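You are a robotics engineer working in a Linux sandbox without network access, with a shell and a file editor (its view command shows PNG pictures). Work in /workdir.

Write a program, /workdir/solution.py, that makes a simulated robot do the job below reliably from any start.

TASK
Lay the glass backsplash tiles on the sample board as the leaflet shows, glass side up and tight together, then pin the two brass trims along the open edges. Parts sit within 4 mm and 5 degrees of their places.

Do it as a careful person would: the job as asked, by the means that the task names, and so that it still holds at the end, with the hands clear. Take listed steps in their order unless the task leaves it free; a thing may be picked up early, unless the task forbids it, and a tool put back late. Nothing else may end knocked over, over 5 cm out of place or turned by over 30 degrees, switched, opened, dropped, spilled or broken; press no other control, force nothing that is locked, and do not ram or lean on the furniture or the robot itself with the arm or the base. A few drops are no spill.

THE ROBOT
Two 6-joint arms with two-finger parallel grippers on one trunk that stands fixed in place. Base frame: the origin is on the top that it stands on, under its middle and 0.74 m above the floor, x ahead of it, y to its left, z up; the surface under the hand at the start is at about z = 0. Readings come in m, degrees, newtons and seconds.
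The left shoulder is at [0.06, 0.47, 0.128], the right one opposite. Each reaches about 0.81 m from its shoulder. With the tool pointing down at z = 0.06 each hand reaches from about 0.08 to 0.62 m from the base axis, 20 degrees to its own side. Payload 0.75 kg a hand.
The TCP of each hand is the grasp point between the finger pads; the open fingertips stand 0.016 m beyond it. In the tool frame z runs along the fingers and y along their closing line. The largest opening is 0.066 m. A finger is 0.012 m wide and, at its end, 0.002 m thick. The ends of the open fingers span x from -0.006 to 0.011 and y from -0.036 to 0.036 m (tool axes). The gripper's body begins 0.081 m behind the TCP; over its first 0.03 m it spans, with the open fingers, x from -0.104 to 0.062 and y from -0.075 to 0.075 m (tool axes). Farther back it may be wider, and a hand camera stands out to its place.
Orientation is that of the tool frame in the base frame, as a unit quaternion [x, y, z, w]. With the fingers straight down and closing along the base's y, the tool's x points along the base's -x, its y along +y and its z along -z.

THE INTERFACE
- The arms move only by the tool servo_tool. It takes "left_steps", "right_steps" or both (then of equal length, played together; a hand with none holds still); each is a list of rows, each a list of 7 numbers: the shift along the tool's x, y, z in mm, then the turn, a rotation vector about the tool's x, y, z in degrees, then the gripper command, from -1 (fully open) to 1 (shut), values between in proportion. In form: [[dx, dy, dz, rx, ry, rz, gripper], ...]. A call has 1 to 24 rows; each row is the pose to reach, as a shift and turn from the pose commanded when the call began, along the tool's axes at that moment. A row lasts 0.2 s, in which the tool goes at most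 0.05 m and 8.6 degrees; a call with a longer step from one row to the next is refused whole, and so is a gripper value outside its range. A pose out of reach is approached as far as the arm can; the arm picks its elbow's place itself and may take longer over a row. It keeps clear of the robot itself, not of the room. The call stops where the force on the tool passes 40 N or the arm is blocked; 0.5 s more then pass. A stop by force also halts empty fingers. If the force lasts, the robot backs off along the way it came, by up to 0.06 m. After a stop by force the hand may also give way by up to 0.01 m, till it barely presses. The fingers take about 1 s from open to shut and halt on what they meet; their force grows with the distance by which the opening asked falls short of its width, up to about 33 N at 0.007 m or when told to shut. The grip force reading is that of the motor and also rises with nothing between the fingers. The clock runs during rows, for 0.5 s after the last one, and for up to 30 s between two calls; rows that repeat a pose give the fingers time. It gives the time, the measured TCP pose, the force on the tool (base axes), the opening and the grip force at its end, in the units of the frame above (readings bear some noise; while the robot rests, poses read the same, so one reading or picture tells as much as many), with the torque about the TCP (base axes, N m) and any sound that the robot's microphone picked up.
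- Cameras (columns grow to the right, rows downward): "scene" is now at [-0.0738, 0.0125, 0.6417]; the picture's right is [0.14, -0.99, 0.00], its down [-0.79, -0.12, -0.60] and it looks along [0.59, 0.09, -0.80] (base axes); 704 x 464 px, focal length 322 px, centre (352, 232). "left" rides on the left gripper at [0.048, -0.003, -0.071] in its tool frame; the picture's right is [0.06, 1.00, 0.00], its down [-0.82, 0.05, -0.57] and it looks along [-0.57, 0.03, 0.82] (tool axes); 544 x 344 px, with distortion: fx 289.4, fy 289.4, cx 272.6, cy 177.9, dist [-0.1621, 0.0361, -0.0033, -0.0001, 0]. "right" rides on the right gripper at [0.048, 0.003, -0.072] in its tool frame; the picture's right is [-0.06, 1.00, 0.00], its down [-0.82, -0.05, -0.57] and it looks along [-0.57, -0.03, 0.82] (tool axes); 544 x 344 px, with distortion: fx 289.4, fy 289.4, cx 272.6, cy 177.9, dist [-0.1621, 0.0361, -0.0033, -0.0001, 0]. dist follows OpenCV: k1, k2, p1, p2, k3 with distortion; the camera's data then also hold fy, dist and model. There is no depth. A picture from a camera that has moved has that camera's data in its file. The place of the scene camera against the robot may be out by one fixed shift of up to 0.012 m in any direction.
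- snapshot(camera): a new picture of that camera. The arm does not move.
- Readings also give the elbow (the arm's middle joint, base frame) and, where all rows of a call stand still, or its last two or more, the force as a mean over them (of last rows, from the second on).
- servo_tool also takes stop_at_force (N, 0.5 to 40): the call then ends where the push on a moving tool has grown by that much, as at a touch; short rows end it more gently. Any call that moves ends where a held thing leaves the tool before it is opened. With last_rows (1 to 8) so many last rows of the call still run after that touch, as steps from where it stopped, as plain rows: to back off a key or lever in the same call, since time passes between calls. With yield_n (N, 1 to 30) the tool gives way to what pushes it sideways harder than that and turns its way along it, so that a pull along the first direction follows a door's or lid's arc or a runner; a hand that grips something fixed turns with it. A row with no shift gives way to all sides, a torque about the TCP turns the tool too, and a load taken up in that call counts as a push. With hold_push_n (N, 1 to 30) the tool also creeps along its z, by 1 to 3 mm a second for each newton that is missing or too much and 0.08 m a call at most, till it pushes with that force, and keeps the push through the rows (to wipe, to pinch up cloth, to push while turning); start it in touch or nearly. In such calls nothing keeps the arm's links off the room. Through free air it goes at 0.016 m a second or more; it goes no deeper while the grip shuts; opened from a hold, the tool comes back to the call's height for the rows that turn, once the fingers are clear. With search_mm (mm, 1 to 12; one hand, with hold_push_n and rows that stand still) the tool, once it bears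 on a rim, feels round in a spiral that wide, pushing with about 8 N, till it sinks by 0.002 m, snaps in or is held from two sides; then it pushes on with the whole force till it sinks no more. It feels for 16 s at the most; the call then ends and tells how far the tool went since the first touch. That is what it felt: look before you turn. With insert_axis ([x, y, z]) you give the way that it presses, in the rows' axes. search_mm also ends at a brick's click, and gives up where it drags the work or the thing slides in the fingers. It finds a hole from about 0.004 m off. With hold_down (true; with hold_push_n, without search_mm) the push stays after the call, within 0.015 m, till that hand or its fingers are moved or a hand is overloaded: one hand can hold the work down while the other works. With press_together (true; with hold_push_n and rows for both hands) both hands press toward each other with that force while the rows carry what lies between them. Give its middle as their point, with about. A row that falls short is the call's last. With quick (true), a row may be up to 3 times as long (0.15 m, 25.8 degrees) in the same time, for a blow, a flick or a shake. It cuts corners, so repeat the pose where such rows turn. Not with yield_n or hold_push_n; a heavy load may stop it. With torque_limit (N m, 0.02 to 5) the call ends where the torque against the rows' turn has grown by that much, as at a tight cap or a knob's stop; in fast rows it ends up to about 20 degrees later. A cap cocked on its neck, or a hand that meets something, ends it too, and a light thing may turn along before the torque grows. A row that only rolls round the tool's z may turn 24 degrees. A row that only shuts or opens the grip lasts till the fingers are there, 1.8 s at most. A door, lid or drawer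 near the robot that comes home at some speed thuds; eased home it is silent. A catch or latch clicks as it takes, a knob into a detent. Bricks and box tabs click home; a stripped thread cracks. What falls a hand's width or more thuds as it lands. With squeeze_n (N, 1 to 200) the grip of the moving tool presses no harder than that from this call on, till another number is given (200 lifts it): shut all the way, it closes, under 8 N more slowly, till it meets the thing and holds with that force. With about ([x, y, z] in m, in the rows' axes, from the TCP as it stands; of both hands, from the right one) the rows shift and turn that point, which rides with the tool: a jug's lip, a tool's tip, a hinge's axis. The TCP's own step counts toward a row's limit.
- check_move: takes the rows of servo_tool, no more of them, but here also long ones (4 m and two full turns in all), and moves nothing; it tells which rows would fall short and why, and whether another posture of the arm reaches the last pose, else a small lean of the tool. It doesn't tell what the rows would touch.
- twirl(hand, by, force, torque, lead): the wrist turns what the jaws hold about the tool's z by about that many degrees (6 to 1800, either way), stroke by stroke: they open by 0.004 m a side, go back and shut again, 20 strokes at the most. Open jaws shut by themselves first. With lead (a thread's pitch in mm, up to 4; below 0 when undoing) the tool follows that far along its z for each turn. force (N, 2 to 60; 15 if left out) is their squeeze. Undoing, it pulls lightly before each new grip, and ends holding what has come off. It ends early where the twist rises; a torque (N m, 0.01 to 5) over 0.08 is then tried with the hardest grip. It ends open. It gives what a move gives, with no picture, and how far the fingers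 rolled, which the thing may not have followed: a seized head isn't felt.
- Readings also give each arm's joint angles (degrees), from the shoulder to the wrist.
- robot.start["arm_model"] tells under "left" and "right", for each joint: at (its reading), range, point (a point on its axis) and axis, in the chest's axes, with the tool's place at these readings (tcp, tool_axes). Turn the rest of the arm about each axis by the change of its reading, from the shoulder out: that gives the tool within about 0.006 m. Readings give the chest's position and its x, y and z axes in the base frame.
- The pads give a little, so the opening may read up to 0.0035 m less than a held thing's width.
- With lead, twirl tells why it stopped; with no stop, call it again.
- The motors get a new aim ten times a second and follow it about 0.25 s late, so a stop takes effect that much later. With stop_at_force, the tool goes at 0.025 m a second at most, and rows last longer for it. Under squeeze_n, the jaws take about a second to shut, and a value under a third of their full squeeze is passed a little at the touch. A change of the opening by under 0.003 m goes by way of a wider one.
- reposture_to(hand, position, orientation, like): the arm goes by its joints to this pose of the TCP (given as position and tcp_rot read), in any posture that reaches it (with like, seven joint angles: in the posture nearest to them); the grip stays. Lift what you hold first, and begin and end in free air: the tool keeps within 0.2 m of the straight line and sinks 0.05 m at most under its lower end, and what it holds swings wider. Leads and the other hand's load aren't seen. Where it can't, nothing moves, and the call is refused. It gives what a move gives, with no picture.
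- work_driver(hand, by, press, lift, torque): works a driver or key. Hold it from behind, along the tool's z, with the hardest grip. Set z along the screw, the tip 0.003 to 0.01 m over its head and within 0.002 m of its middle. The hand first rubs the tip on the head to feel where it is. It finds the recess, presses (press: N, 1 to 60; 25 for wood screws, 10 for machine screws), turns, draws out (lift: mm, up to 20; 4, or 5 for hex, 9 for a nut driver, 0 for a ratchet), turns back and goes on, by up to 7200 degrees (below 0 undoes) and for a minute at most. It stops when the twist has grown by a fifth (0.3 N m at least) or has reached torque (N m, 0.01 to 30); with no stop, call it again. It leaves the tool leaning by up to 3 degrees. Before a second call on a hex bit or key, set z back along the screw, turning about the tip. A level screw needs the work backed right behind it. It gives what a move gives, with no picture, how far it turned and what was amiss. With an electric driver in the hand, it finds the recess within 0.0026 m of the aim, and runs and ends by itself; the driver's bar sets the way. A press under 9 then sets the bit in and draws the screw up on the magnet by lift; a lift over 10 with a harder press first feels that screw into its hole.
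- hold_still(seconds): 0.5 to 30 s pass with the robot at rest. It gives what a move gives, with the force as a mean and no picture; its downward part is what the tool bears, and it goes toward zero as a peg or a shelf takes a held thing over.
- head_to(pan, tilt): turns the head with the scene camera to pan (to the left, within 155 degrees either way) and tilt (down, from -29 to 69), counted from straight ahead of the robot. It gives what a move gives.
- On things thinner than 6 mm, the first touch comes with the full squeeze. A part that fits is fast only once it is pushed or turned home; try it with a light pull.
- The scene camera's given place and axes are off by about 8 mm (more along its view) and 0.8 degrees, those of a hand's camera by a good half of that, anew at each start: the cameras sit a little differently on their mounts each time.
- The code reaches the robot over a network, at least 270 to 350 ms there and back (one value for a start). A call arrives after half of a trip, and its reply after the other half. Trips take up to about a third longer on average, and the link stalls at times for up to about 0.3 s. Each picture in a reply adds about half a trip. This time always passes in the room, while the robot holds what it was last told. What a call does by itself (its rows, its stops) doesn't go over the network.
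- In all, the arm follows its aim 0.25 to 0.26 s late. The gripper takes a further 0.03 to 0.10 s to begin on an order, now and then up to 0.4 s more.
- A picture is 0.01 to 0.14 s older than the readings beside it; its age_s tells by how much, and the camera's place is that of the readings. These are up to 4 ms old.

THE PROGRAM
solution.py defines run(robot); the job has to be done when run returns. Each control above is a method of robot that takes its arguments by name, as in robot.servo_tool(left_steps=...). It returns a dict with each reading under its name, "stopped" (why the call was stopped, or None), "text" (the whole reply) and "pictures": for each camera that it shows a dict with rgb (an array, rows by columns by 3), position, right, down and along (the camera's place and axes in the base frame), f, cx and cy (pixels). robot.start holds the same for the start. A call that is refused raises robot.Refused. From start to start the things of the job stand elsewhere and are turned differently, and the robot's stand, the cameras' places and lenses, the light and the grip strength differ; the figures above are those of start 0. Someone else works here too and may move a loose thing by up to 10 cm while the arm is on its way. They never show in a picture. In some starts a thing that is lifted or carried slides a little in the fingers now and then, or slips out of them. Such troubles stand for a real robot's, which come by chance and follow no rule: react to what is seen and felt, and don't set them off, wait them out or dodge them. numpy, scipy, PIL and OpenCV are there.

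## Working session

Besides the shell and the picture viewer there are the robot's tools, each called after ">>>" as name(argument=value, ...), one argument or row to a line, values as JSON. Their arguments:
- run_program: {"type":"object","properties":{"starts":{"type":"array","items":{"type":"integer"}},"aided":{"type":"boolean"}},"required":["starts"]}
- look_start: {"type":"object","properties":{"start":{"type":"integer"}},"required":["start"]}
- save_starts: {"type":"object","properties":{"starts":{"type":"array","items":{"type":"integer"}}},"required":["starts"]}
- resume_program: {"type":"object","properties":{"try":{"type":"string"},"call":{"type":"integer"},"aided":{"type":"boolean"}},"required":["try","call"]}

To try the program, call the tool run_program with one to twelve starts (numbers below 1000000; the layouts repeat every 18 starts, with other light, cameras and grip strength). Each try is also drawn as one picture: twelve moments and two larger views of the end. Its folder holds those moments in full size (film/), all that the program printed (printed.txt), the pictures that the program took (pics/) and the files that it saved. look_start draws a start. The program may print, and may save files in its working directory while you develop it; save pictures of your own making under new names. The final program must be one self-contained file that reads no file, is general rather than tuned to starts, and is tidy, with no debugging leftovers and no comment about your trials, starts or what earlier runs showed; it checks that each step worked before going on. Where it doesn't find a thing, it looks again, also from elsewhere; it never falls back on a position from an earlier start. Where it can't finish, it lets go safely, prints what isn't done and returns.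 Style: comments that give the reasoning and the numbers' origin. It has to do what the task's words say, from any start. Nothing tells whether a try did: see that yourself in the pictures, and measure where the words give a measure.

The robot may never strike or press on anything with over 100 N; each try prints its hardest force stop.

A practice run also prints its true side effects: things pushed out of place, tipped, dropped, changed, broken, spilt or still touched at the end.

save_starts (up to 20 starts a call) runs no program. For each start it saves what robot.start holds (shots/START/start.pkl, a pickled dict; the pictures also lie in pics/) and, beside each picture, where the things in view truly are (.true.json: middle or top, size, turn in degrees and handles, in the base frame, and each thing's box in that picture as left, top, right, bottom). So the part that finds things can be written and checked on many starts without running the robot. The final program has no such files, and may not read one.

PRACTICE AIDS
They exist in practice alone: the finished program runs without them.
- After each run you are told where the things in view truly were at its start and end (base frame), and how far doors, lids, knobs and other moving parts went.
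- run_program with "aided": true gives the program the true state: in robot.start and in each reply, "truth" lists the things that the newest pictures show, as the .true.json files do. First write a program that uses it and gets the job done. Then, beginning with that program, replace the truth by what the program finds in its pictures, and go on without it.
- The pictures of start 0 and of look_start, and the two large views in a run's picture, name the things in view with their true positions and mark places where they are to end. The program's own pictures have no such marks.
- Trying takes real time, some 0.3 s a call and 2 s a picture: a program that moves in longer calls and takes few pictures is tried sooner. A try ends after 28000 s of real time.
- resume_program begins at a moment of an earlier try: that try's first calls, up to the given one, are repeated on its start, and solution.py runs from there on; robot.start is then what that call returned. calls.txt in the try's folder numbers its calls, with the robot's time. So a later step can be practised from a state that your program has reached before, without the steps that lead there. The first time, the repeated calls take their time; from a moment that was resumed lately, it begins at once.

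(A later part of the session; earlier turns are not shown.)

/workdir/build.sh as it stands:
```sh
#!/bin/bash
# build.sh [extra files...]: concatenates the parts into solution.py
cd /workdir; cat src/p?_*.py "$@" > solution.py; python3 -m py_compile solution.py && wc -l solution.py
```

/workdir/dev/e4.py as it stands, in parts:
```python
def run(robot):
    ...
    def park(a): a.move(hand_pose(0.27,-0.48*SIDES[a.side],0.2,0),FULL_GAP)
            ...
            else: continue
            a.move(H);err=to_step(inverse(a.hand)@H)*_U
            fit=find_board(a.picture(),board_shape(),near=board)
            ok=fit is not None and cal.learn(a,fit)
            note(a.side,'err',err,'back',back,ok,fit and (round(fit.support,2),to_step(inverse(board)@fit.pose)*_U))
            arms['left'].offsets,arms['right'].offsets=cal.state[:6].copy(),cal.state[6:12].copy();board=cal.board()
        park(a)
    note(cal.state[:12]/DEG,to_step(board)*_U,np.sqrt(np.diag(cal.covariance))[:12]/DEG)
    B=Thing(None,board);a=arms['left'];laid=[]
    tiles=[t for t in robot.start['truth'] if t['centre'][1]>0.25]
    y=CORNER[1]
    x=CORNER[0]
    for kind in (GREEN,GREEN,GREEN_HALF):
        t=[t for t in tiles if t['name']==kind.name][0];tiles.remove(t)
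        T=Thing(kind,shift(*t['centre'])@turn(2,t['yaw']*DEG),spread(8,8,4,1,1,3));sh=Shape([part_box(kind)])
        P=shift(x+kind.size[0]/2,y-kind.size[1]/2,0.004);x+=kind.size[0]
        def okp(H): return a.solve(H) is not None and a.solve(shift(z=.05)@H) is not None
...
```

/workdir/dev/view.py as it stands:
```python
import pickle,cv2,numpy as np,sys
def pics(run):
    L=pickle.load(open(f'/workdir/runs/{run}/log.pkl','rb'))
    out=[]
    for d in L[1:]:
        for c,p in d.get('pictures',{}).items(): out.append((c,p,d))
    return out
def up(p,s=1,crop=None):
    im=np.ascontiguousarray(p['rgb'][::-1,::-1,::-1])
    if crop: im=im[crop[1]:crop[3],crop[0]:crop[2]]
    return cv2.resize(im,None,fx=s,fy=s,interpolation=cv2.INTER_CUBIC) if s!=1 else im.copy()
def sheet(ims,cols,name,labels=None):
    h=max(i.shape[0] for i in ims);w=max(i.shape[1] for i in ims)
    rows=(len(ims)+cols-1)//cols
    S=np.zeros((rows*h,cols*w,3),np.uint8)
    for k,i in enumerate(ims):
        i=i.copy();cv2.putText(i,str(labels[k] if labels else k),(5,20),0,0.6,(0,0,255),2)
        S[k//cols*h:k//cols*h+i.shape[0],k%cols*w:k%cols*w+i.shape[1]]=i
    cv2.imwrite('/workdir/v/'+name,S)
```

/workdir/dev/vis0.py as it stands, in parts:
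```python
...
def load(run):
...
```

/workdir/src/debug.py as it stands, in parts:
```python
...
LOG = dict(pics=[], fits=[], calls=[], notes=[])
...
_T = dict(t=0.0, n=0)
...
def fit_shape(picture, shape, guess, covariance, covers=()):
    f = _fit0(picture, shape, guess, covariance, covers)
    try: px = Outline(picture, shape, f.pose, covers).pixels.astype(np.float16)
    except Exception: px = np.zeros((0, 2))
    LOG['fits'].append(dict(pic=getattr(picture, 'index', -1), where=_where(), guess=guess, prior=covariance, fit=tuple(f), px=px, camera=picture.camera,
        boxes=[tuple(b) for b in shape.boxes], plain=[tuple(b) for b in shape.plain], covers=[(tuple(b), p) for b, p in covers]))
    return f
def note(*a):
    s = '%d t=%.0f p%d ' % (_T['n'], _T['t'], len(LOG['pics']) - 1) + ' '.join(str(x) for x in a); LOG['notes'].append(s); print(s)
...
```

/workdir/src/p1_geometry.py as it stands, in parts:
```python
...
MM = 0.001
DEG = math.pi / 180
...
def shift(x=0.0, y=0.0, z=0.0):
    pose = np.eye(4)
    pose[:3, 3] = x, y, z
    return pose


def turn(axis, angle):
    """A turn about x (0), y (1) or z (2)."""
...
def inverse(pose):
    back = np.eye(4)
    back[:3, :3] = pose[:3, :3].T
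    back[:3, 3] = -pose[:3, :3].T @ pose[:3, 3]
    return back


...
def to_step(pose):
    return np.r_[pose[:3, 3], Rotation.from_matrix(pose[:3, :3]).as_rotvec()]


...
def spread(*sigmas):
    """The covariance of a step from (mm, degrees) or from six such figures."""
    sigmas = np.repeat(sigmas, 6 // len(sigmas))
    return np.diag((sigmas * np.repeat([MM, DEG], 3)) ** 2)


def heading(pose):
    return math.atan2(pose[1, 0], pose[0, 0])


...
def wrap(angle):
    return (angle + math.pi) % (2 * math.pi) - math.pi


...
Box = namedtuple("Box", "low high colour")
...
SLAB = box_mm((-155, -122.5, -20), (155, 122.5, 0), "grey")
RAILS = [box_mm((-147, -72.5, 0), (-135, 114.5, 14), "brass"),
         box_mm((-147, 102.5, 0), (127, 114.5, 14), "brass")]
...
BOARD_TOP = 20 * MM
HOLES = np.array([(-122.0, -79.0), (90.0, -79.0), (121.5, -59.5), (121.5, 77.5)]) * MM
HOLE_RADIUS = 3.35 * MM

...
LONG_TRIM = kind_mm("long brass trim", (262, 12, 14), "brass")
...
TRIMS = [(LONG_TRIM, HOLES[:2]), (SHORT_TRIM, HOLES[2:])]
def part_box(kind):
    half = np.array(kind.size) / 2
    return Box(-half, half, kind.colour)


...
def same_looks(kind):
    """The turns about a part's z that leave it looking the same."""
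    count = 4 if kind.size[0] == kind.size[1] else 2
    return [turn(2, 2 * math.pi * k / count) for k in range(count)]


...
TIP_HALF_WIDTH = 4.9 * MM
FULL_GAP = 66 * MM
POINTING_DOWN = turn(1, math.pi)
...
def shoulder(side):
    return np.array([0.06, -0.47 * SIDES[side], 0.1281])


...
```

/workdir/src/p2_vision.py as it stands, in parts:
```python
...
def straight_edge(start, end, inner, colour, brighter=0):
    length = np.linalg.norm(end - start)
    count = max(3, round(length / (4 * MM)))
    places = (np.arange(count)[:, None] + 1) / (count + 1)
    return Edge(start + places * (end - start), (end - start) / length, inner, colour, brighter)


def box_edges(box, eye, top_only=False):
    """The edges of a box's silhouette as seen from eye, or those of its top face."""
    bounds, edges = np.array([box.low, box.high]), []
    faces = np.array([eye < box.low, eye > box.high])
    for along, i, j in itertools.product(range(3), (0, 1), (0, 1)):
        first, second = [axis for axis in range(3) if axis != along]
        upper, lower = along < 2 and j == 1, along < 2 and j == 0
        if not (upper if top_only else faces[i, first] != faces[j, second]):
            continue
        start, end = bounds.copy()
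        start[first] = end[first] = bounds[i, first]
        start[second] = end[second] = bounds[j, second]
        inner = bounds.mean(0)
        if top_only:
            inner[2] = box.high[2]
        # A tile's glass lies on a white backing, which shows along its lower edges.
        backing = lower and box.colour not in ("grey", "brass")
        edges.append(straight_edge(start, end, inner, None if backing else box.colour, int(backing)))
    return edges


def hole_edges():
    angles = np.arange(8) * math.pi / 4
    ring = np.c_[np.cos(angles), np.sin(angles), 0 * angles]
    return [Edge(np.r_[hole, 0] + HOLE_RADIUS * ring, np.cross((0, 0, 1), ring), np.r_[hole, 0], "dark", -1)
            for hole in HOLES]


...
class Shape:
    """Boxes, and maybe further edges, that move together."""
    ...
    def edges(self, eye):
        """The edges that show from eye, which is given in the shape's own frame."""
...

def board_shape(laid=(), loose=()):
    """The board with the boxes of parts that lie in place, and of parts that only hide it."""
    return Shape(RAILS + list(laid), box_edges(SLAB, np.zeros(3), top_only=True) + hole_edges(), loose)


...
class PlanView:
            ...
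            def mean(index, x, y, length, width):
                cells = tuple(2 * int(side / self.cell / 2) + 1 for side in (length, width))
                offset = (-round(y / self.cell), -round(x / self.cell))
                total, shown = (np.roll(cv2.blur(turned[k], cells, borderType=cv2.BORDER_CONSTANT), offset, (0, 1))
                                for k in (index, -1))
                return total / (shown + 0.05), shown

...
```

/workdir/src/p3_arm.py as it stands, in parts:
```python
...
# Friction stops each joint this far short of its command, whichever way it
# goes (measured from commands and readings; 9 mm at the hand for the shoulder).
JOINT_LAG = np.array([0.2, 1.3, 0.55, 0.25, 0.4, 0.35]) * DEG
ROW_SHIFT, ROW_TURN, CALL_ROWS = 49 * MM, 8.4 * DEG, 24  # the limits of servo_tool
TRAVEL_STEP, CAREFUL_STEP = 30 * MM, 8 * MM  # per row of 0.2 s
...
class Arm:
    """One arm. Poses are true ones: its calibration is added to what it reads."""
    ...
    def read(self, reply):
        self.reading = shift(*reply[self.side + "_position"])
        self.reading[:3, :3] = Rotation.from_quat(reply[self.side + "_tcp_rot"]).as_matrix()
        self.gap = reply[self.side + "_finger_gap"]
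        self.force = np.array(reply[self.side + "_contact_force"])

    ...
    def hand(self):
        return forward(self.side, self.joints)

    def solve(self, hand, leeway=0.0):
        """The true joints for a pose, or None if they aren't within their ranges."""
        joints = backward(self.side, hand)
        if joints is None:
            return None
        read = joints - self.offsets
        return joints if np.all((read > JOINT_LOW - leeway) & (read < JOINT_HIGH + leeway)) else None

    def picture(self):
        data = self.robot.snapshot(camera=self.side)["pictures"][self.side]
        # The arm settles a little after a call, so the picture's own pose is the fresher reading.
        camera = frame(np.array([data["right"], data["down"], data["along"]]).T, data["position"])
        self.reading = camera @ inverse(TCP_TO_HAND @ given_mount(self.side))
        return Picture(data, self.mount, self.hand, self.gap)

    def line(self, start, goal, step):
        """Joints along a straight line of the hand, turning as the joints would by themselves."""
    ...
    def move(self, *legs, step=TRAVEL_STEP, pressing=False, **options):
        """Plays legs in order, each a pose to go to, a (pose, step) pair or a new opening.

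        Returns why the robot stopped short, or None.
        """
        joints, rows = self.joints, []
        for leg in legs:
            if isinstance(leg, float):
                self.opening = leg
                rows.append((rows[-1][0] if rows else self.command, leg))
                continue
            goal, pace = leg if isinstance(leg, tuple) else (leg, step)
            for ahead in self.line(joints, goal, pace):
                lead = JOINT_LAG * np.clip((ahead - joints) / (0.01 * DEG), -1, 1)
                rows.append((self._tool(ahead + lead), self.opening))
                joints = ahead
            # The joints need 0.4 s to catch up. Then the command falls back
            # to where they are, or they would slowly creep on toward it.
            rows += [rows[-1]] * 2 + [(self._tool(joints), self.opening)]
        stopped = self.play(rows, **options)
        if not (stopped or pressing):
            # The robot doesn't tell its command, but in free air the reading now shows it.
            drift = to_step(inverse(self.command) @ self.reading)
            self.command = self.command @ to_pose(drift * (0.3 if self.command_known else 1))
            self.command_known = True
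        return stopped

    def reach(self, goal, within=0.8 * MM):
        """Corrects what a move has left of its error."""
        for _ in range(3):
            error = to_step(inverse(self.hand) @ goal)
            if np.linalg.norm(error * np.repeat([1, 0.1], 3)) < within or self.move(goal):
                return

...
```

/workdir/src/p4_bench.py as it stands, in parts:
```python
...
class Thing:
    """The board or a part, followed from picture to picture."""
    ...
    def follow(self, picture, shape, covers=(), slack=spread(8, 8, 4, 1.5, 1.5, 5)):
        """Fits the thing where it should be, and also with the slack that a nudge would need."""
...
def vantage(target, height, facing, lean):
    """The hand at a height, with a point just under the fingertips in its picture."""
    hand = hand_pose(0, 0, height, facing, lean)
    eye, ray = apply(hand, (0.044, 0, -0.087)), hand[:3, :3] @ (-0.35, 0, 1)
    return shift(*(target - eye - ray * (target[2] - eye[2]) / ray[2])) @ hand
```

```bash
cd /workdir && python3 - <<'EOF'
s=open('src/p1_geometry.py').read()
s=s.replace("[(-122.0, -79.0), (90.0, -79.0), (121.5, -59.5), (121.5, 77.5)]","[(-122, -79), (90, -79), (121.5, -60), (121.5, 77)]").replace("3.35 * MM","3.15 * MM")
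open('src/p1_geometry.py','w').write(s)
s=open('src/p2_vision.py').read()
s=s.replace('''        # A tile's glass lies on a white backing, which shows along its lower edges.
        backing = lower and box.colour not in ("grey", "brass")
        edges.append(straight_edge(start, end, inner, None if backing else box.colour, int(backing)))
''','''        edges.append(straight_edge(start, end, inner, box.colour))
''').replace('''        upper, lower = along < 2 and j == 1, along < 2 and j == 0
        if not (upper if top_only''','''        if not (along < 2 and j == 1 if top_only''')
s=s.replace('''def board_shape(laid=(), loose=()):
    """The board with the boxes of parts that lie in place, and of parts that only hide it."""
    return Shape(RAILS + list(laid), box_edges(SLAB, np.zeros(3), top_only=True) + hole_edges(), loose)
''','''def bevelled(box):
    """A brass bar as its outline shows it: its edges are rounded off."""
    return Box(box.low + 0.35 * MM, box.high - 0.35 * MM, box.colour)


def board_shape(loose=()):
    """The board, less what the boxes of parts on it hide."""
    return Shape(map(bevelled, RAILS), box_edges(SLAB, np.zeros(3), top_only=True) + hole_edges(), loose)


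def part_shape(kind):
    box = part_box(kind)
    if kind.colour == "brass":
        return Shape([bevelled(box)])
    # The glass stands 1 mm back from the rim of a backing 3 mm thick.
    return Shape([Box(box.low + np.array([1, 1, 3]) * MM, box.high - np.array([1, 1, 0]) * MM, kind.colour)])
''')
open('src/p2_vision.py','w').write(s)
s=open('src/p3_arm.py').read()
s=s.replace('''# goes (measured from commands and readings; 9 mm at the hand for the shoulder).
JOINT_LAG = np.array([0.2, 1.3, 0.55, 0.25, 0.4, 0.35]) * DEG
''','''# goes (measured from commands and readings). At the shoulder it grows with reach.
JOINT_LAG = np.array([0.13, 0.5, 0.33, 0.12, 0.15, 0.2]) * DEG
JOINT_LAG_PER_METRE = np.array([0, 1.25, 0, 0, 0, 0]) * DEG
''')
s=s.replace('''            for ahead in self.line(joints, goal, pace):
                lead = JOINT_LAG * np.clip((ahead - joints) / (0.01 * DEG), -1, 1)
''','''            lag = JOINT_LAG + JOINT_LAG_PER_METRE * np.linalg.norm(goal[:3, 3] - shoulder(self.side))
            for ahead in self.line(joints, goal, pace):
                lead = lag * np.clip((ahead - joints) / (0.04 * DEG), -1, 1)
''').replace("(0.3 if self.command_known else 1)","(0.6 if self.command_known else 1)").replace("for _ in range(3):\n            error","for _ in range(4):\n            error")
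open('src/p3_arm.py','w').write(s)
s=open('dev/e4.py').read()
head=s[:s.index("    B=Thing(None,board)")]
open('dev/ehead.py','w').write(head)
EOF
cat dev/ehead.py > dev/e6.py; cat >> dev/e6.py <<'EOF'
    B=Thing(None,board);a=arms['right'];o=arms['left']
    def okp(H): return a.solve(H) is not None and a.solve(shift(z=.05)@H) is not None
    for kind,holes in TRIMS:
        t=[t for t in robot.start['truth'] if t['name']==kind.name][0]
        T=Thing(kind,shift(*t['centre'][:2],t['foot_top_z'][1]-.007)@turn(2,t['yaw']*DEG),spread(8,8,4,1,1,3));sh=part_shape(kind)
        c=T.pose[:3,3]
        for face,lean,z in ((90,15,.07),(-90,15,.07),(90,0,.16),(0,0,.16)):
            H=vantage(c,z,face*DEG,lean*DEG)
            if a.solve(H) is None: continue
            a.move(shift(z=.03)@H,H,FULL_GAP);old=T.pose;note('trim',T.follow(a.picture(),sh),to_step(inverse(old)@T.pose)*_U,np.sqrt(np.diag(T.covariance))*_U)
        d=holes[1]-holes[0];P=shift(*holes.mean(0),.007)@turn(2,math.atan2(d[1],d[0]))
        plan=None
        for lean in sorted(range(-25,36,5),key=abs):
            G=shift(z=-0.003+TIP_HALF_WIDTH*abs(math.sin(lean*DEG)))@turn(1,-lean*DEG)@POINTING_DOWN
            for u in same_looks(kind):
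                for v in (np.eye(4),turn(2,math.pi)):
                    if plan is None and okp(T.pose@u@G) and okp(B.pose@P@v@G): plan=G,u,v
        G,u,v=plan;T.pose=T.pose@u;P=P@v
        a.move(shift(z=.04)@T.pose@G,0.04);old=T.pose
        note('trim',T.follow(a.picture(),sh),to_step(inverse(old)@T.pose)*_U,np.sqrt(np.diag(T.covariance))*_U)
        a.move(shift(z=.04)@T.pose@G,(T.pose@G,CAREFUL_STEP));note('err',to_step(inverse(a.hand)@T.pose@G)*_U);old=T.pose
        note('trim',T.follow(a.picture(),sh),to_step(inverse(old)@T.pose)*_U,np.sqrt(np.diag(T.covariance))*_U)
        a.reach(T.pose@G);note('err',to_step(inverse(a.hand)@T.pose@G)*_U)
        a.move(0.0,pressing=True);note('gap',a.gap);hold=inverse(a.hand)@T.pose
        a.move((shift(z=.04)@a.hand,CAREFUL_STEP));pic=a.picture()
        f=fit_shape(pic,sh,pic.hand@hold,spread(2,2,2,2,2,2));note('inhand',round(f.support,2),to_step(inverse(hold)@inverse(pic.hand)@f.pose)*_U,np.sqrt(np.diag(f.covariance))*_U,a.gap);hold=inverse(pic.hand)@f.pose
        for z in (.045,.014):
            H=B.pose@shift(z=z)@P@inverse(hold);a.move(H);a.reach(H);pic=a.picture();old=B.pose
            f=fit_shape(pic,sh,pic.hand@hold,spread(1,1,1,1,1,1));note('inhand',round(f.support,2),to_step(inverse(hold)@inverse(pic.hand)@f.pose)*_U,a.gap);hold=inverse(pic.hand)@f.pose
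            note('board',B.follow(pic,board_shape(),[(part_box(kind),f.pose)]),to_step(inverse(old)@B.pose)*_U,np.sqrt(np.diag(B.covariance))*_U)
        H=B.pose@shift(z=.012)@P@inverse(hold);a.reach(H);note('over',to_step(inverse(B.pose@P)@a.hand@hold)*_U)
        V=vantage((B.pose@P)[:3,3],.09,-120*DEG if kind is LONG_TRIM else -90*DEG,25*DEG);V=shift(0,.06,0)@V
        if o.solve(V) is not None:
            o.move(shift(0,.05,.03)@V,V);o.picture()
        note('truth',[(t['name'][:11],t['centre'],t['yaw'],t['tilt']) for t in _T['truth'] if 'brass' in t['name'] or 'sample' in t['name']])
        a.move((B.pose@shift(z=.006)@P@inverse(hold),.002),pressing=True);note('down',to_step(inverse(B.pose@P)@a.hand@hold)*_U,a.force);o.picture()
        r=robot.servo_tool(right_steps=[[0,0,0,0,0,0,1]]*2,hold_push_n=6,search_mm=4);a.read(r);a.command,a.command_known=a.reading,False
        note('search',to_step(inverse(B.pose@P)@a.hand@hold)*_U,a.force,r['text'][:300].split('time_s')[0]);o.picture();a.picture()
        LOG['text']=r['text']
        a.move(0.03,pressing=True);a.move(shift(z=.05)@a.hand);o.picture();a.picture();park(o)
        note('truth',[(t['name'][:11],t['centre'],t['yaw'],t['tilt']) for t in _T['truth'] if 'brass' in t['name'] or 'sample' in t['name']])
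    park(a)
EOF
./build.sh dev/e6.py src/debug.py
```

```text
999 solution.py
```

>>> run_program(
  starts=[4],
  aided=true,
)

```text
start 4: the program ran to its end; ended at 312 s after 136 calls; force stops 0; side effects: none; picture: runs/010_start4/film.png
truly, at the start (base frame, m): sample board middle [0.302, 0.061, 0.017], turned -98.0 degrees; green tile middle [0.464, 0.527, 0.026], turned -81.0 degrees; green tile middle [0.385, 0.514, 0.026], turned -81.0 degrees; green half tile middle [0.404, 0.396, 0.026], turned -81.0 degrees; blue mosaic strip middle [0.275, -0.199, 0.026], turned -91.0 degrees; white half tile middle [0.325, 0.384, 0.026], turned -81.0 degrees; white tile middle [0.34, -0.198, 0.026], turned -91.0 degrees; white tile middle [0.306, 0.502, 0.026], turned -81.0 degrees; green tile middle [0.155, -0.194, 0.026], turned -91.0 degrees; teal tile middle [0.227, 0.49, 0.026], turned -81.0 degrees; teal half tile middle [0.483, 0.408, 0.026], turned -81.0 degrees; short brass trim middle [0.238, -0.435, 0.012], turned -19.0 degrees; long brass trim middle [0.237, -0.351, 0.028], turned -1.0 degrees; trim board middle [0.239, -0.251, 0.015], turned -91.0 degrees; leaflet middle [0.574, 0.092, 0.133], turned -90.0 degrees; tile board middle [0.363, 0.465, 0.011], turned -81.0 degrees
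truly, at the end (base frame, m): sample board middle [0.302, 0.061, 0.017], turned -98.0 degrees; blue mosaic strip middle [0.227, -0.163, 0.026], turned -96.0 degrees; blue mosaic strip middle [0.281, -0.168, 0.026], turned -96.0 degrees; white tile middle [0.347, -0.171, 0.026], turned -96.0 degrees; green tile middle [0.162, -0.153, 0.026], turned -96.0 degrees; short brass trim middle [0.292, -0.062, 0.028], turned -10.0 degrees; long brass trim middle [0.227, 0.098, 0.032], turned 82.0 degrees; tile board middle [0.363, 0.465, 0.011], turned -81.0 degrees; round vase middle [0.55, -0.56, 0.095], turned 110.0 degrees; trim board middle [0.242, -0.214, 0.015], turned -96.0 degrees
0.92 [-0.   0.  -0.3 -0.1 -0.1  0. ] 0.0115
61 t=147 p22 board False [0. 0. 0. 0. 0. 0.] [1.8 1.8 1.8 0.5 0.5 0.5]
67 t=156 p23 inhand 0.89 [-0.  -0.   0.6  0.  -0.2  0. ] 0.0115
67 t=156 p23 board True [-0.1  0.   0.4  0.1  0.1  0.1] [1.6 0.8 1.2 0.4 0.5 0.3]
71 t=163 p23 over [ 1.1  0.  13.2 -0.2 -0.3 -0. ]
74 t=170 p24 truth [('sample boar', [0.302, 0.061, 0.017], -98.0, 0), ('short brass', [0.238, -0.435, 0.012], -19.0, 0), ('long brass ', [0.228, 0.097, 0.032], 82.0, 0)]
75 t=172 p24 down [ 0.8  0.2 13.1 -0.1 -0.4 -0.1] [1.7 8.2 6.3]
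77 t=190 p25 search [ 0.8  1.6 12.3 -0.5 -1.6 -0.1] [ -3.8 -16.9   4.3] 
84 t=201 p29 truth [('sample boar', [0.302, 0.061, 0.017], -98.0, 0), ('short brass', [0.238, -0.435, 0.012], -19.0, 0), ('long brass ', [0.227, 0.097, 0.032], 82.0, 0)]
87 t=208 p30 trim True [-1.9 -3.9 -1.7  0.2 -0.5  0.2] [0.7 0.3 0.5 0.9 0.7 0.4]
91 t=221 p31 trim True [0.4 2.4 0.8 0.  0.6 0.4] [0.6 0.7 1.  0.9 0.4 0.3]
94 t=232 p32 trim True [ 0.4 -3.1 -1.  -0.1  0.  -0.1] [0.3 0.2 0.6 0.8 0.5 0.2]
97 t=239 p33 trim True [-0.7  0.3 -0.2 -0.5  0.1  0.1] [1.3 0.2 1.5 0.8 0.6 0.1]
99 t=243 p34 trim True [-0.6  1.   0.8  0.   0.   0.1] [1.7 0.1 1.3 0.9 0.7 0.1]
100 t=247 p34 err [ 0.5 -1.1 -0.2 -0.1 -0.3  0.1]
101 t=247 p35 trim True [-1.6  0.4  0.6 -0.4 -0.1  0.2] [3.3 0.2 1.  1.7 1.1 0.1]
104 t=252 p35 err [ 0.3 -0.3  0.5  0.2  0.2 -0.1]
105 t=254 p35 gap 0.0112
107 t=256 p36 inhand 0.61 [ 0.1 -0.1  2.   0.1 -2.  -1.5] [2.  0.2 1.3 2.  1.6 0.2] 0.0115
113 t=267 p37 inhand 0.55 [ 0.  -0.5  0.2  0.1 -0.3  2. ] 0.0109
113 t=267 p37 board True [ 0.8 -1.  -1.1 -0.1  0.3 -0.1] [0.4 1.5 1.3 0.5 0.5 0.2]
119 t=276 p38 inhand 0.89 [-0.1  0.5  0.2 -0.  -0.1 -0.6] 0.0109
119 t=276 p38 board True [-0.3  0.6  0.3 -0.1  0.2  0. ] [0.6 1.7 1.2 0.6 0.5 0.2]
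123 t=283 p38 over [-2.   1.6 15.6  0.4  0.1  0.1]
125 t=288 p39 truth [('sample boar', [0.302, 0.061, 0.017], -98.0, 0), ('short brass', [0.293, -0.059, 0.033], -8.0, 2), ('long brass ', [0.227, 0.098, 0.032], 82.0, 0)]
126 t=291 p39 down [-2.2  1.4 14.6  0.5 -0.   0.3] [-8.9 -5.3 19.3]
  [call 128 t=297 stopped: stopped in row 2 (right hand): it sank and bears again, or is held from two sides; the commanded pose is now the measured one]
128 t=297 p40 search [-3.3 -1.9  9.3 -0.2 -0.5 -1.2] [3.5 3.6 5.4] 
135 t=307 p44 truth [('sample boar', [0.302, 0.061, 0.017], -98.0, 0), ('short brass', [0.292, -0.062, 0.028], -10.0, 3), ('long brass ', [0.227, 0.098, 0.032], 82.0, 0)]
calls 136 pics 45 sim s 312.0 cpu 11
```

```bash
cd /workdir; tail -n +15 runs/010_start4/printed.txt | cut -c1-400
```

```text
34 t=84 p14 [-0.7  0.3 -0.8  2.2  2.3  2.6  1.4  0.3  0.  -3.6  0.7  2. ] [295.1  60.2  20.   -0.   -0.  -97.8] [0.3 0.4 0.6 0.2 0.3 0.5 0.3 0.4 0.7 0.2 0.4 0.5]
36 t=89 p15 trim True [-4.1 -3.2 -0.5  0.   0.1  0.7] [1.9 0.7 1.  1.  0.6 0.4]
39 t=101 p16 trim True [ 0.6  2.5 -0.7  0.2  0.2  0.1] [1.  0.1 0.1 0.9 0.3 0.2]
42 t=111 p17 trim True [ 1.4 -2.7  0.3 -0.4  0.  -0. ] [0.6 0.1 0.2 0.8 0.5 0.2]
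45 t=119 p18 trim True [-1.2  0.6 -0.3  0.   0.2 -0. ] [1.5 0.2 1.4 0.9 0.6 0.1]
47 t=122 p19 trim True [-1.3  0.8  1.1 -0.1  0.2  0.1] [2.2 0.1 1.2 1.  0.6 0.1]
48 t=126 p19 err [ 0.7  0.1  0.8 -0.   0.3 -0.2]
49 t=126 p20 trim True [-6.8  0.4  0.2 -0.4 -1.  -0. ] [4.1 0.2 1.1 1.7 0.9 0.1]
52 t=132 p20 err [ 0.6  0.2  0.2  0.2 -0.   0.1]
53 t=133 p20 gap 0.0115
55 t=135 p21 inhand 0.97 [-0.4 -0.5  2.  -0.   0.5 -0.1] [1.9 0.2 0.7 1.9 0.4 0.1] 0.0115
61 t=147 p22 inhand 0.92 [-0.   0.  -0.3 -0.1 -0.1  0. ] 0.0115
61 t=147 p22 board False [0. 0. 0. 0. 0. 0.] [1.8 1.8 1.8 0.5 0.5 0.5]
67 t=156 p23 inhand 0.89 [-0.  -0.   0.6  0.  -0.2  0. ] 0.0115
67 t=156 p23 board True [-0.1  0.   0.4  0.1  0.1  0.1] [1.6 0.8 1.2 0.4 0.5 0.3]
71 t=163 p23 over [ 1.1  0.  13.2 -0.2 -0.3 -0. ]
74 t=170 p24 truth [('sample boar', [0.302, 0.061, 0.017], -98.0, 0), ('short brass', [0.238, -0.435, 0.012], -19.0, 0), ('long brass ', [0.228, 0.097, 0.032], 82.0, 0)]
75 t=172 p24 down [ 0.8  0.2 13.1 -0.1 -0.4 -0.1] [1.7 8.2 6.3]
77 t=190 p25 search [ 0.8  1.6 12.3 -0.5 -1.6 -0.1] [ -3.8 -16.9   4.3] 
84 t=201 p29 truth [('sample boar', [0.302, 0.061, 0.017], -98.0, 0), ('short brass', [0.238, -0.435, 0.012], -19.0, 0), ('long brass ', [0.227, 0.097, 0.032], 82.0, 0)]
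87 t=208 p30 trim True [-1.9 -3.9 -1.7  0.2 -0.5  0.2] [0.7 0.3 0.5 0.9 0.7 0.4]
91 t=221 p31 trim True [0.4 2.4 0.8 0.  0.6 0.4] [0.6 0.7 1.  0.9 0.4 0.3]
94 t=232 p32 trim True [ 0.4 -3.1 -1.  -0.1  0.  -0.1] [0.3 0.2 0.6 0.8 0.5 0.2]
97 t=239 p33 trim True [-0.7  0.3 -0.2 -0.5  0.1  0.1] [1.3 0.2 1.5 0.8 0.6 0.1]
99 t=243 p34 trim True [-0.6  1.   0.8  0.   0.   0.1] [1.7 0.1 1.3 0.9 0.7 0.1]
100 t=247 p34 err [ 0.5 -1.1 -0.2 -0.1 -0.3  0.1]
101 t=247 p35 trim True [-1.6  0.4  0.6 -0.4 -0.1  0.2] [3.3 0.2 1.  1.7 1.1 0.1]
104 t=252 p35 err [ 0.3 -0.3  0.5  0.2  0.2 -0.1]
105 t=254 p35 gap 0.0112
107 t=256 p36 inhand 0.61 [ 0.1 -0.1  2.   0.1 -2.  -1.5] [2.  0.2 1.3 2.  1.6 0.2] 0.0115
113 t=267 p37 inhand 0.55 [ 0.  -0.5  0.2  0.1 -0.3  2. ] 0.0109
113 t=267 p37 board True [ 0.8 -1.  -1.1 -0.1  0.3 -0.1] [0.4 1.5 1.3 0.5 0.5 0.2]
119 t=276 p38 inhand 0.89 [-0.1  0.5  0.2 -0.  -0.1 -0.6] 0.0109
119 t=276 p38 board True [-0.3  0.6  0.3 -0.1  0.2  0. ] [0.6 1.7 1.2 0.6 0.5 0.2]
123 t=283 p38 over [-2.   1.6 15.6  0.4  0.1  0.1]
125 t=288 p39 truth [('sample boar', [0.302, 0.061, 0.017], -98.0, 0), ('short brass', [0.293, -0.059, 0.033], -8.0, 2), ('long brass ', [0.227, 0.098, 0.032], 82.0, 0)]
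126 t=291 p39 down [-2.2  1.4 14.6  0.5 -0.   0.3] [-8.9 -5.3 19.3]
  [call 128 t=297 stopped: stopped in row 2 (right hand): it sank and bears again, or is held from two sides; the commanded pose is now the measured one]
128 t=297 p40 search [-3.3 -1.9  9.3 -0.2 -0.5 -1.2] [3.5 3.6 5.4] 
135 t=307 p44 truth [('sample boar', [0.302, 0.061, 0.017], -98.0, 0), ('short brass', [0.292, -0.062, 0.028], -10.0, 3), ('long brass ', [0.227, 0.098, 0.032], 82.0, 0)]
calls 136 pics 45 sim s 312.0 cpu 11
```

```bash
cd /workdir && python3 dev/show.py 010_start4 15:45 5 0.8
```

```text
(no output)
```

View /workdir/v/a.png

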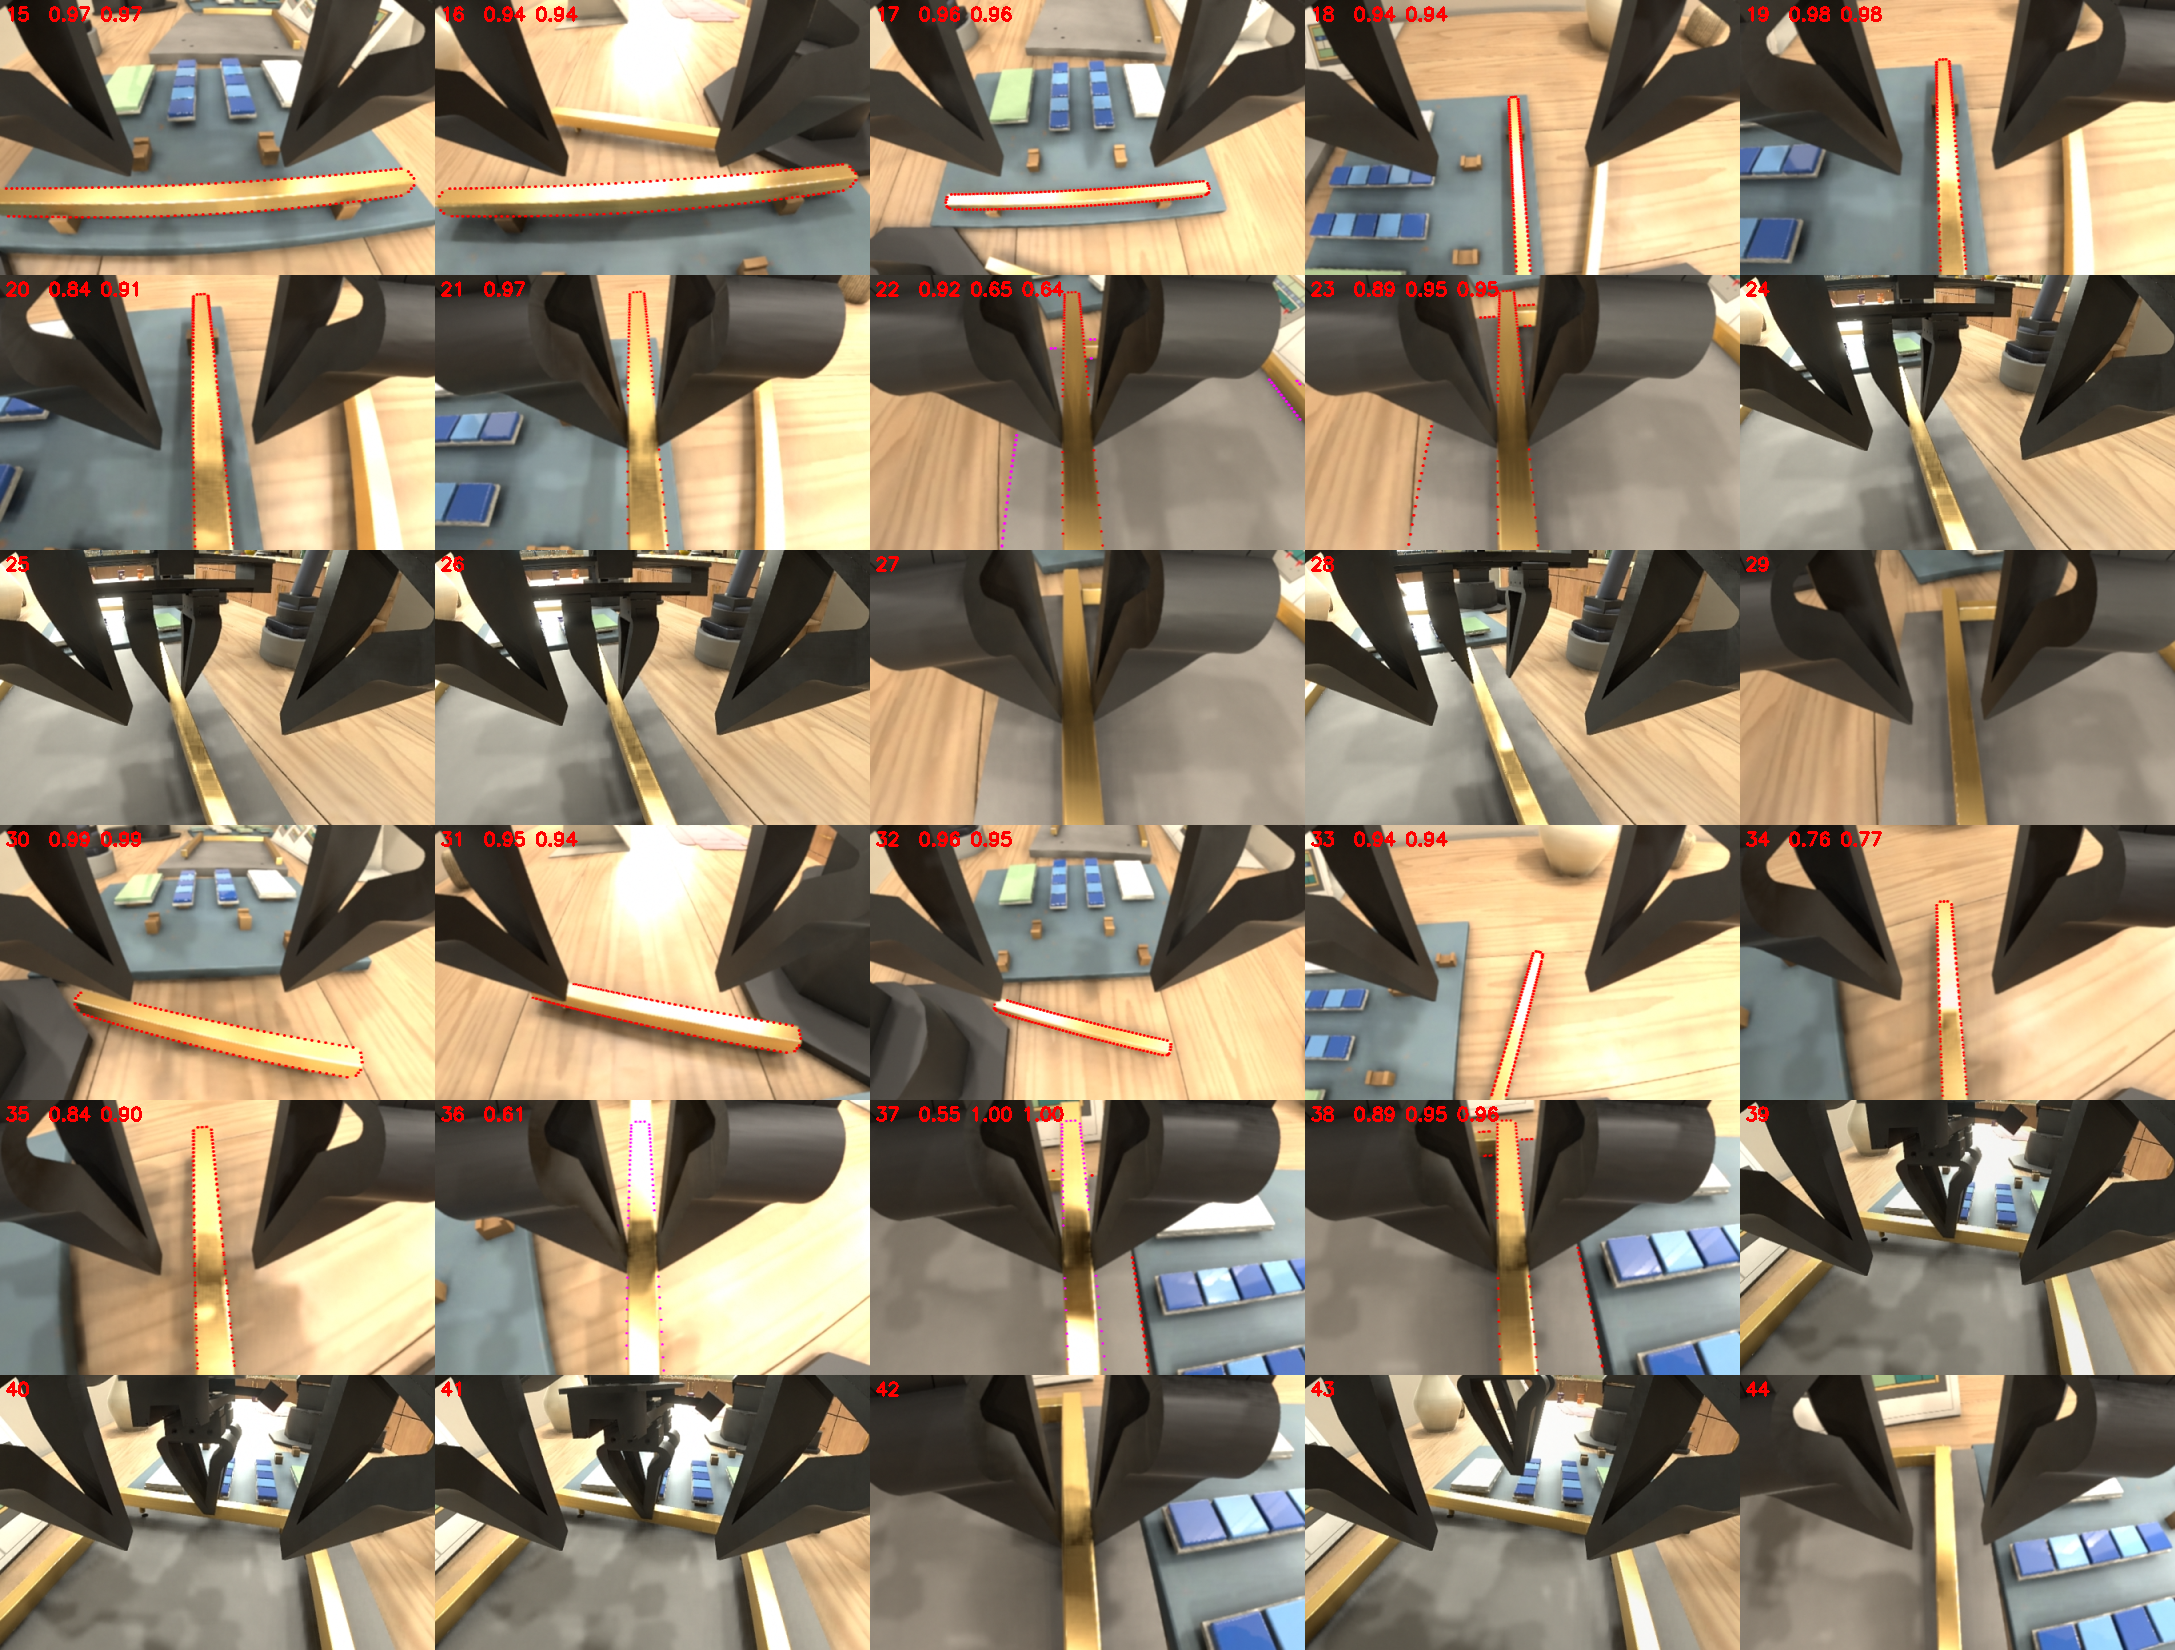

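```bash
cd /workdir && cat > dev/e7.py <<'EOF'
def run(robot):
    L=_pk.load(open('/workdir/runs/010_start4/log.pkl','rb'));p=L['pics'][23];F=[f for f in L['fits'] if f['pic']==23]
    a=Arm(robot,'right');a.offsets,a.mount=p['offsets'],p['mount'];a.opening=0.0
    hold=inverse(p['hand'])@F[0]['fit'][0];B=F[1]['fit'][0]
    P=shift(-.016,-.079,.007)
    if abs(wrap(heading(B)-heading(a.hand@hold)))>1: P=P@turn(2,math.pi)
    S=B@P;now=a.hand@hold
    S=shift(0.226-0.228,0.0878-0.097,0)@shift(*(now[:2,3]-S[:2,3]),0)@S
    def rel(): return to_step(inverse(S)@a.hand@hold)*_U
    def truth():
        a.picture();return [(t['centre'],t['yaw'],t['tilt']) for t in _T['truth'] if 'long' in t['name'] or 'sample' in t['name']]
    for dx,dy,da in ((0,0,0),(2,0,0),(0,2,0),(-2.5,-1.5,0),(1,1,0.7),(0,0,-1.2)):
        def at(z): return S@shift(dx*MM,dy*MM,z*MM)@turn(2,da*DEG)@inverse(hold)
        a.move((shift(z=.014-rel()[2]*MM)@a.hand,.004));a.move(at(13));a.reach(at(12));note('--- over',rel())
        a.move((at(7),.002),pressing=True);note('down',rel(),a.force)
        r=robot.servo_tool(right_steps=[[0,0,0,0,0,0,1]]*2,hold_push_n=8,search_mm=4);a.read(r);a.command,a.command_known=a.reading,False
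        note('search',rel(),a.force,a.gap,[l for l in r['text'].split('\n') if not l.startswith(('left','right_','chest','time','right j'))],truth())
EOF
./build.sh dev/e7.py src/debug.py
```

```text
950 solution.py
```

>>> resume_program(
  try="010_start4",
  call=71,
  aided=true,
)

```text
start 4: the program ran to its end; ended at 301 s after 53 calls; force stops 0; side effects: tiles front trim is still touched; picture: runs/011_start4/film.png
truly, at the start (base frame, m): sample board middle [0.302, 0.061, 0.017], turned -98.0 degrees; green tile middle [0.464, 0.527, 0.026], turned -81.0 degrees; green tile middle [0.385, 0.514, 0.026], turned -81.0 degrees; green half tile middle [0.404, 0.396, 0.026], turned -81.0 degrees; blue mosaic strip middle [0.275, -0.199, 0.026], turned -91.0 degrees; white half tile middle [0.325, 0.384, 0.026], turned -81.0 degrees; white tile middle [0.34, -0.198, 0.026], turned -91.0 degrees; white tile middle [0.306, 0.502, 0.026], turned -81.0 degrees; green tile middle [0.155, -0.194, 0.026], turned -91.0 degrees; teal tile middle [0.227, 0.49, 0.026], turned -81.0 degrees; teal half tile middle [0.483, 0.408, 0.026], turned -81.0 degrees; short brass trim middle [0.238, -0.435, 0.012], turned -19.0 degrees; long brass trim middle [0.237, -0.351, 0.028], turned -1.0 degrees; trim board middle [0.239, -0.251, 0.015], turned -91.0 degrees; leaflet middle [0.574, 0.092, 0.133], turned -90.0 degrees; tile board middle [0.363, 0.465, 0.011], turned -81.0 degrees
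truly, at the end (base frame, m): sample board middle [0.302, 0.063, 0.017], turned -99.0 degrees; green tile middle [0.464, 0.527, 0.026], turned -81.0 degrees; green tile middle [0.385, 0.514, 0.026], turned -81.0 degrees; green half tile middle [0.404, 0.396, 0.026], turned -81.0 degrees; white half tile middle [0.325, 0.384, 0.026], turned -81.0 degrees; white tile middle [0.306, 0.502, 0.026], turned -81.0 degrees; green tile middle [0.155, -0.194, 0.026], turned -91.0 degrees; teal tile middle [0.227, 0.49, 0.026], turned -81.0 degrees; teal half tile middle [0.483, 0.408, 0.026], turned -81.0 degrees; short brass trim middle [0.238, -0.435, 0.012], turned -19.0 degrees; long brass trim middle [0.228, 0.09, 0.03], turned 81.0 degrees; tile board middle [0.363, 0.465, 0.011], turned -81.0 degrees; candelabra stand middle [0.175, 0.06, -0.177], turned -90.0 degrees; trim board middle [0.239, -0.251, 0.015], turned -91.0 degrees; leaflet middle [0.574, 0.092, 0.133], turned -90.0 degrees; scroll arm middle [0.175, 0.338, -0.231], turned -90.0 degrees
t=222 p1 --- over [ 0.3  2.5 11.7 -0.   0.1  0. ]
24 t=224 p1 down [ 0.9  2.6 11.   0.  -0.4  0.1] [ 3.1 11.5 10.4]
  [call 25 t=237 stopped: stopped in row 2 (right hand): it sank and bears again, or is held from two sides; the commanded pose is now the measured one]
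26 t=237 p2 search [ 3.   1.1  6.  -0.2 -1.2  0.5] [ 3.4 11.3  8.4] 0.0115 ['the right tool went since the first touch: [0.0014, 0.0017, -0.005]', 'stopped in row 2 (right hand): it sank and bears again, or is held from two sides; the commanded pose is now the measured one'] [([0.302, 0.063, 0.017], -99.0, 0), ([0.225, 0.091, 0.028], 82.0, 2)]
32 t=248 p2 --- over [-2.6 -1.9 11.6  0.  -0.  -0.1]
33 t=250 p2 down [-2.3 -1.1 10.4 -0.2  0.  -0.1] [1.5 1.1 2. ]
  [call 34 t=257 stopped: stopped in row 2 (right hand): it sank and bears again, or is held from two sides; the commanded pose is now the measured one]
35 t=257 p3 search [ 3.6  0.1  0.8 -0.6 -2.8 -0.5] [1.8 6.6 3.2] 0.0115 ['the right tool went since the first touch: [-0.0015, 0.0016, -0.0092]', 'stopped in row 2 (right hand): it sank and bears again, or is held from two sides; the commanded pose is now the measured one'] [([0.302, 0.063, 0.017], -99.0, 0), ([0.226, 0.091, 0.023], 81.0, 0)]
41 t=268 p3 --- over [ 1.1  2.  10.6 -0.   0.1  0.7]
42 t=270 p3 down [ 1.1  2.  10.   0.  -0.4  0.9] [ 3.4 13.6  8.2]
  [call 43 t=278 stopped: stopped in row 2 (right hand): it sank and bears again, or is held from two sides; the commanded pose is now the measured one]
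44 t=278 p4 search [ 3.   2.1  9.6 -0.1 -1.3  0.6] [ -3.8 -14.3  -1.5] 0.0115 ['the right tool went since the first touch: [0.0001, 0.002, -0.0003]', 'stopped in row 2 (right hand): it sank and bears again, or is held from two sides; the commanded pose is now the measured one'] [([0.302, 0.063, 0.017], -99.0, 0), ([0.224, 0.091, 0.032], 82.0, 2)]
50 t=288 p4 --- over [ 0.5 -1.6 11.8  0.1  0.  -1.4]
51 t=290 p4 down [ 0.6 -1.6 11.7 -0.3 -0.5 -1.3] [-2.  -8.1  1.3]
  [call 52 t=301 stopped: stopped in row 2 (right hand): it sank and bears again, or is held from two sides; the commanded pose is now the measured one]
53 t=301 p5 search [ 2.7 -1.6  6.7 -0.5  2.3 -1.5] [ 3.4 13.2  8.4] 0.0115 ['the right tool went since the first touch: [0.0004, 0.0023, -0.005]', 'stopped in row 2 (right hand): it sank and bears again, or is held from two sides; the commanded pose is now the measured one'] [([0.302, 0.063, 0.017], -99.0, 0), ([0.228, 0.09, 0.03], 81.0, 3)]
calls 53 pics 6 sim s 300.8 cpu 1
```

```bash
cd /workdir; ls runs | tail -2; cat runs/011*/printed.txt | cut -c1-500
```

```text
010_start4
011_start4
6 t=169 p-1 --- over [-0.  -0.1 11.  -0.1  0.   0. ]
7 t=171 p-1 down [0.1 0.  7.8 0.1 0.  0.1] [ 1.6  3.5 -0.7]
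9 t=189 p0 search [-1.2 -0.3  2.7 -0.6 -2.5 -0.2] [ 3.  10.2 10.6] 0.0115 ['the right tool went since the first touch: [-0.0001, -0.0022, -0.0012]'] [([0.301, 0.06, 0.017], -98.0, 0), ([0.226, 0.087, 0.023], 82.0, 0)]
15 t=200 p0 --- over [-0.8 -0.6  8.6 -0.1  0.8 -0.1]
16 t=202 p0 down [-1.  -0.5  5.5  0.   0.7  0.1] [ -4.1 -13.8  -5.7]
  [call 17 t=213 stopped: stopped in row 2 (right hand): it sank and bears again, or is held from two sides; the commanded pose is now the measured one]
18 t=213 p1 search [ 2.7  0.3  5.3 -0.7 -3.7 -0.2] [ -4.  -11.1  -4.8] 0.0115 ['the right tool went since the first touch: [-0.0009, 0.0004, 0.002]', 'stopped in row 2 (right hand): it sank and bears again, or is held from two sides; the commanded pose is now the measured one'] [([0.302, 0.063, 0.017], -99.0, 0), ([0.226, 0.091, 0.026], 81.0, 0)]
23 t=222 p1 --- over [ 0.3  2.5 11.7 -0.   0.1  0. ]
24 t=224 p1 down [ 0.9  2.6 11.   0.  -0.4  0.1] [ 3.1 11.5 10.4]
  [call 25 t=237 stopped: stopped in row 2 (right hand): it sank and bears again, or is held from two sides; the commanded pose is now the measured one]
26 t=237 p2 search [ 3.   1.1  6.  -0.2 -1.2  0.5] [ 3.4 11.3  8.4] 0.0115 ['the right tool went since the first touch: [0.0014, 0.0017, -0.005]', 'stopped in row 2 (right hand): it sank and bears again, or is held from two sides; the commanded pose is now the measured one'] [([0.302, 0.063, 0.017], -99.0, 0), ([0.225, 0.091, 0.028], 82.0, 2)]
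32 t=248 p2 --- over [-2.6 -1.9 11.6  0.  -0.  -0.1]
33 t=250 p2 down [-2.3 -1.1 10.4 -0.2  0.  -0.1] [1.5 1.1 2. ]
  [call 34 t=257 stopped: stopped in row 2 (right hand): it sank and bears again, or is held from two sides; the commanded pose is now the measured one]
35 t=257 p3 search [ 3.6  0.1  0.8 -0.6 -2.8 -0.5] [1.8 6.6 3.2] 0.0115 ['the right tool went since the first touch: [-0.0015, 0.0016, -0.0092]', 'stopped in row 2 (right hand): it sank and bears again, or is held from two sides; the commanded pose is now the measured one'] [([0.302, 0.063, 0.017], -99.0, 0), ([0.226, 0.091, 0.023], 81.0, 0)]
41 t=268 p3 --- over [ 1.1  2.  10.6 -0.   0.1  0.7]
42 t=270 p3 down [ 1.1  2.  10.   0.  -0.4  0.9] [ 3.4 13.6  8.2]
  [call 43 t=278 stopped: stopped in row 2 (right hand): it sank and bears again, or is held from two sides; the commanded pose is now the measured one]
44 t=278 p4 search [ 3.   2.1  9.6 -0.1 -1.3  0.6] [ -3.8 -14.3  -1.5] 0.0115 ['the right tool went since the first touch: [0.0001, 0.002, -0.0003]', 'stopped in row 2 (right hand): it sank and bears again, or is held from two sides; the commanded pose is now the measured one'] [([0.302, 0.063, 0.017], -99.0, 0), ([0.224, 0.091, 0.032], 82.0, 2)]
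50 t=288 p4 --- over [ 0.5 -1.6 11.8  0.1  0.  -1.4]
51 t=290 p4 down [ 0.6 -1.6 11.7 -0.3 -0.5 -1.3] [-2.  -8.1  1.3]
  [call 52 t=301 stopped: stopped in row 2 (right hand): it sank and bears again, or is held from two sides; the commanded pose is now the measured one]
53 t=301 p5 search [ 2.7 -1.6  6.7 -0.5  2.3 -1.5] [ 3.4 13.2  8.4] 0.0115 ['the right tool went since the first touch: [0.0004, 0.0023, -0.005]', 'stopped in row 2 (right hand): it sank and bears again, or is held from two sides; the commanded pose is now the measured one'] [([0.302, 0.063, 0.017], -99.0, 0), ([0.228, 0.09, 0.03], 81.0, 3)]
calls 53 pics 6 sim s 300.8 cpu 1
```

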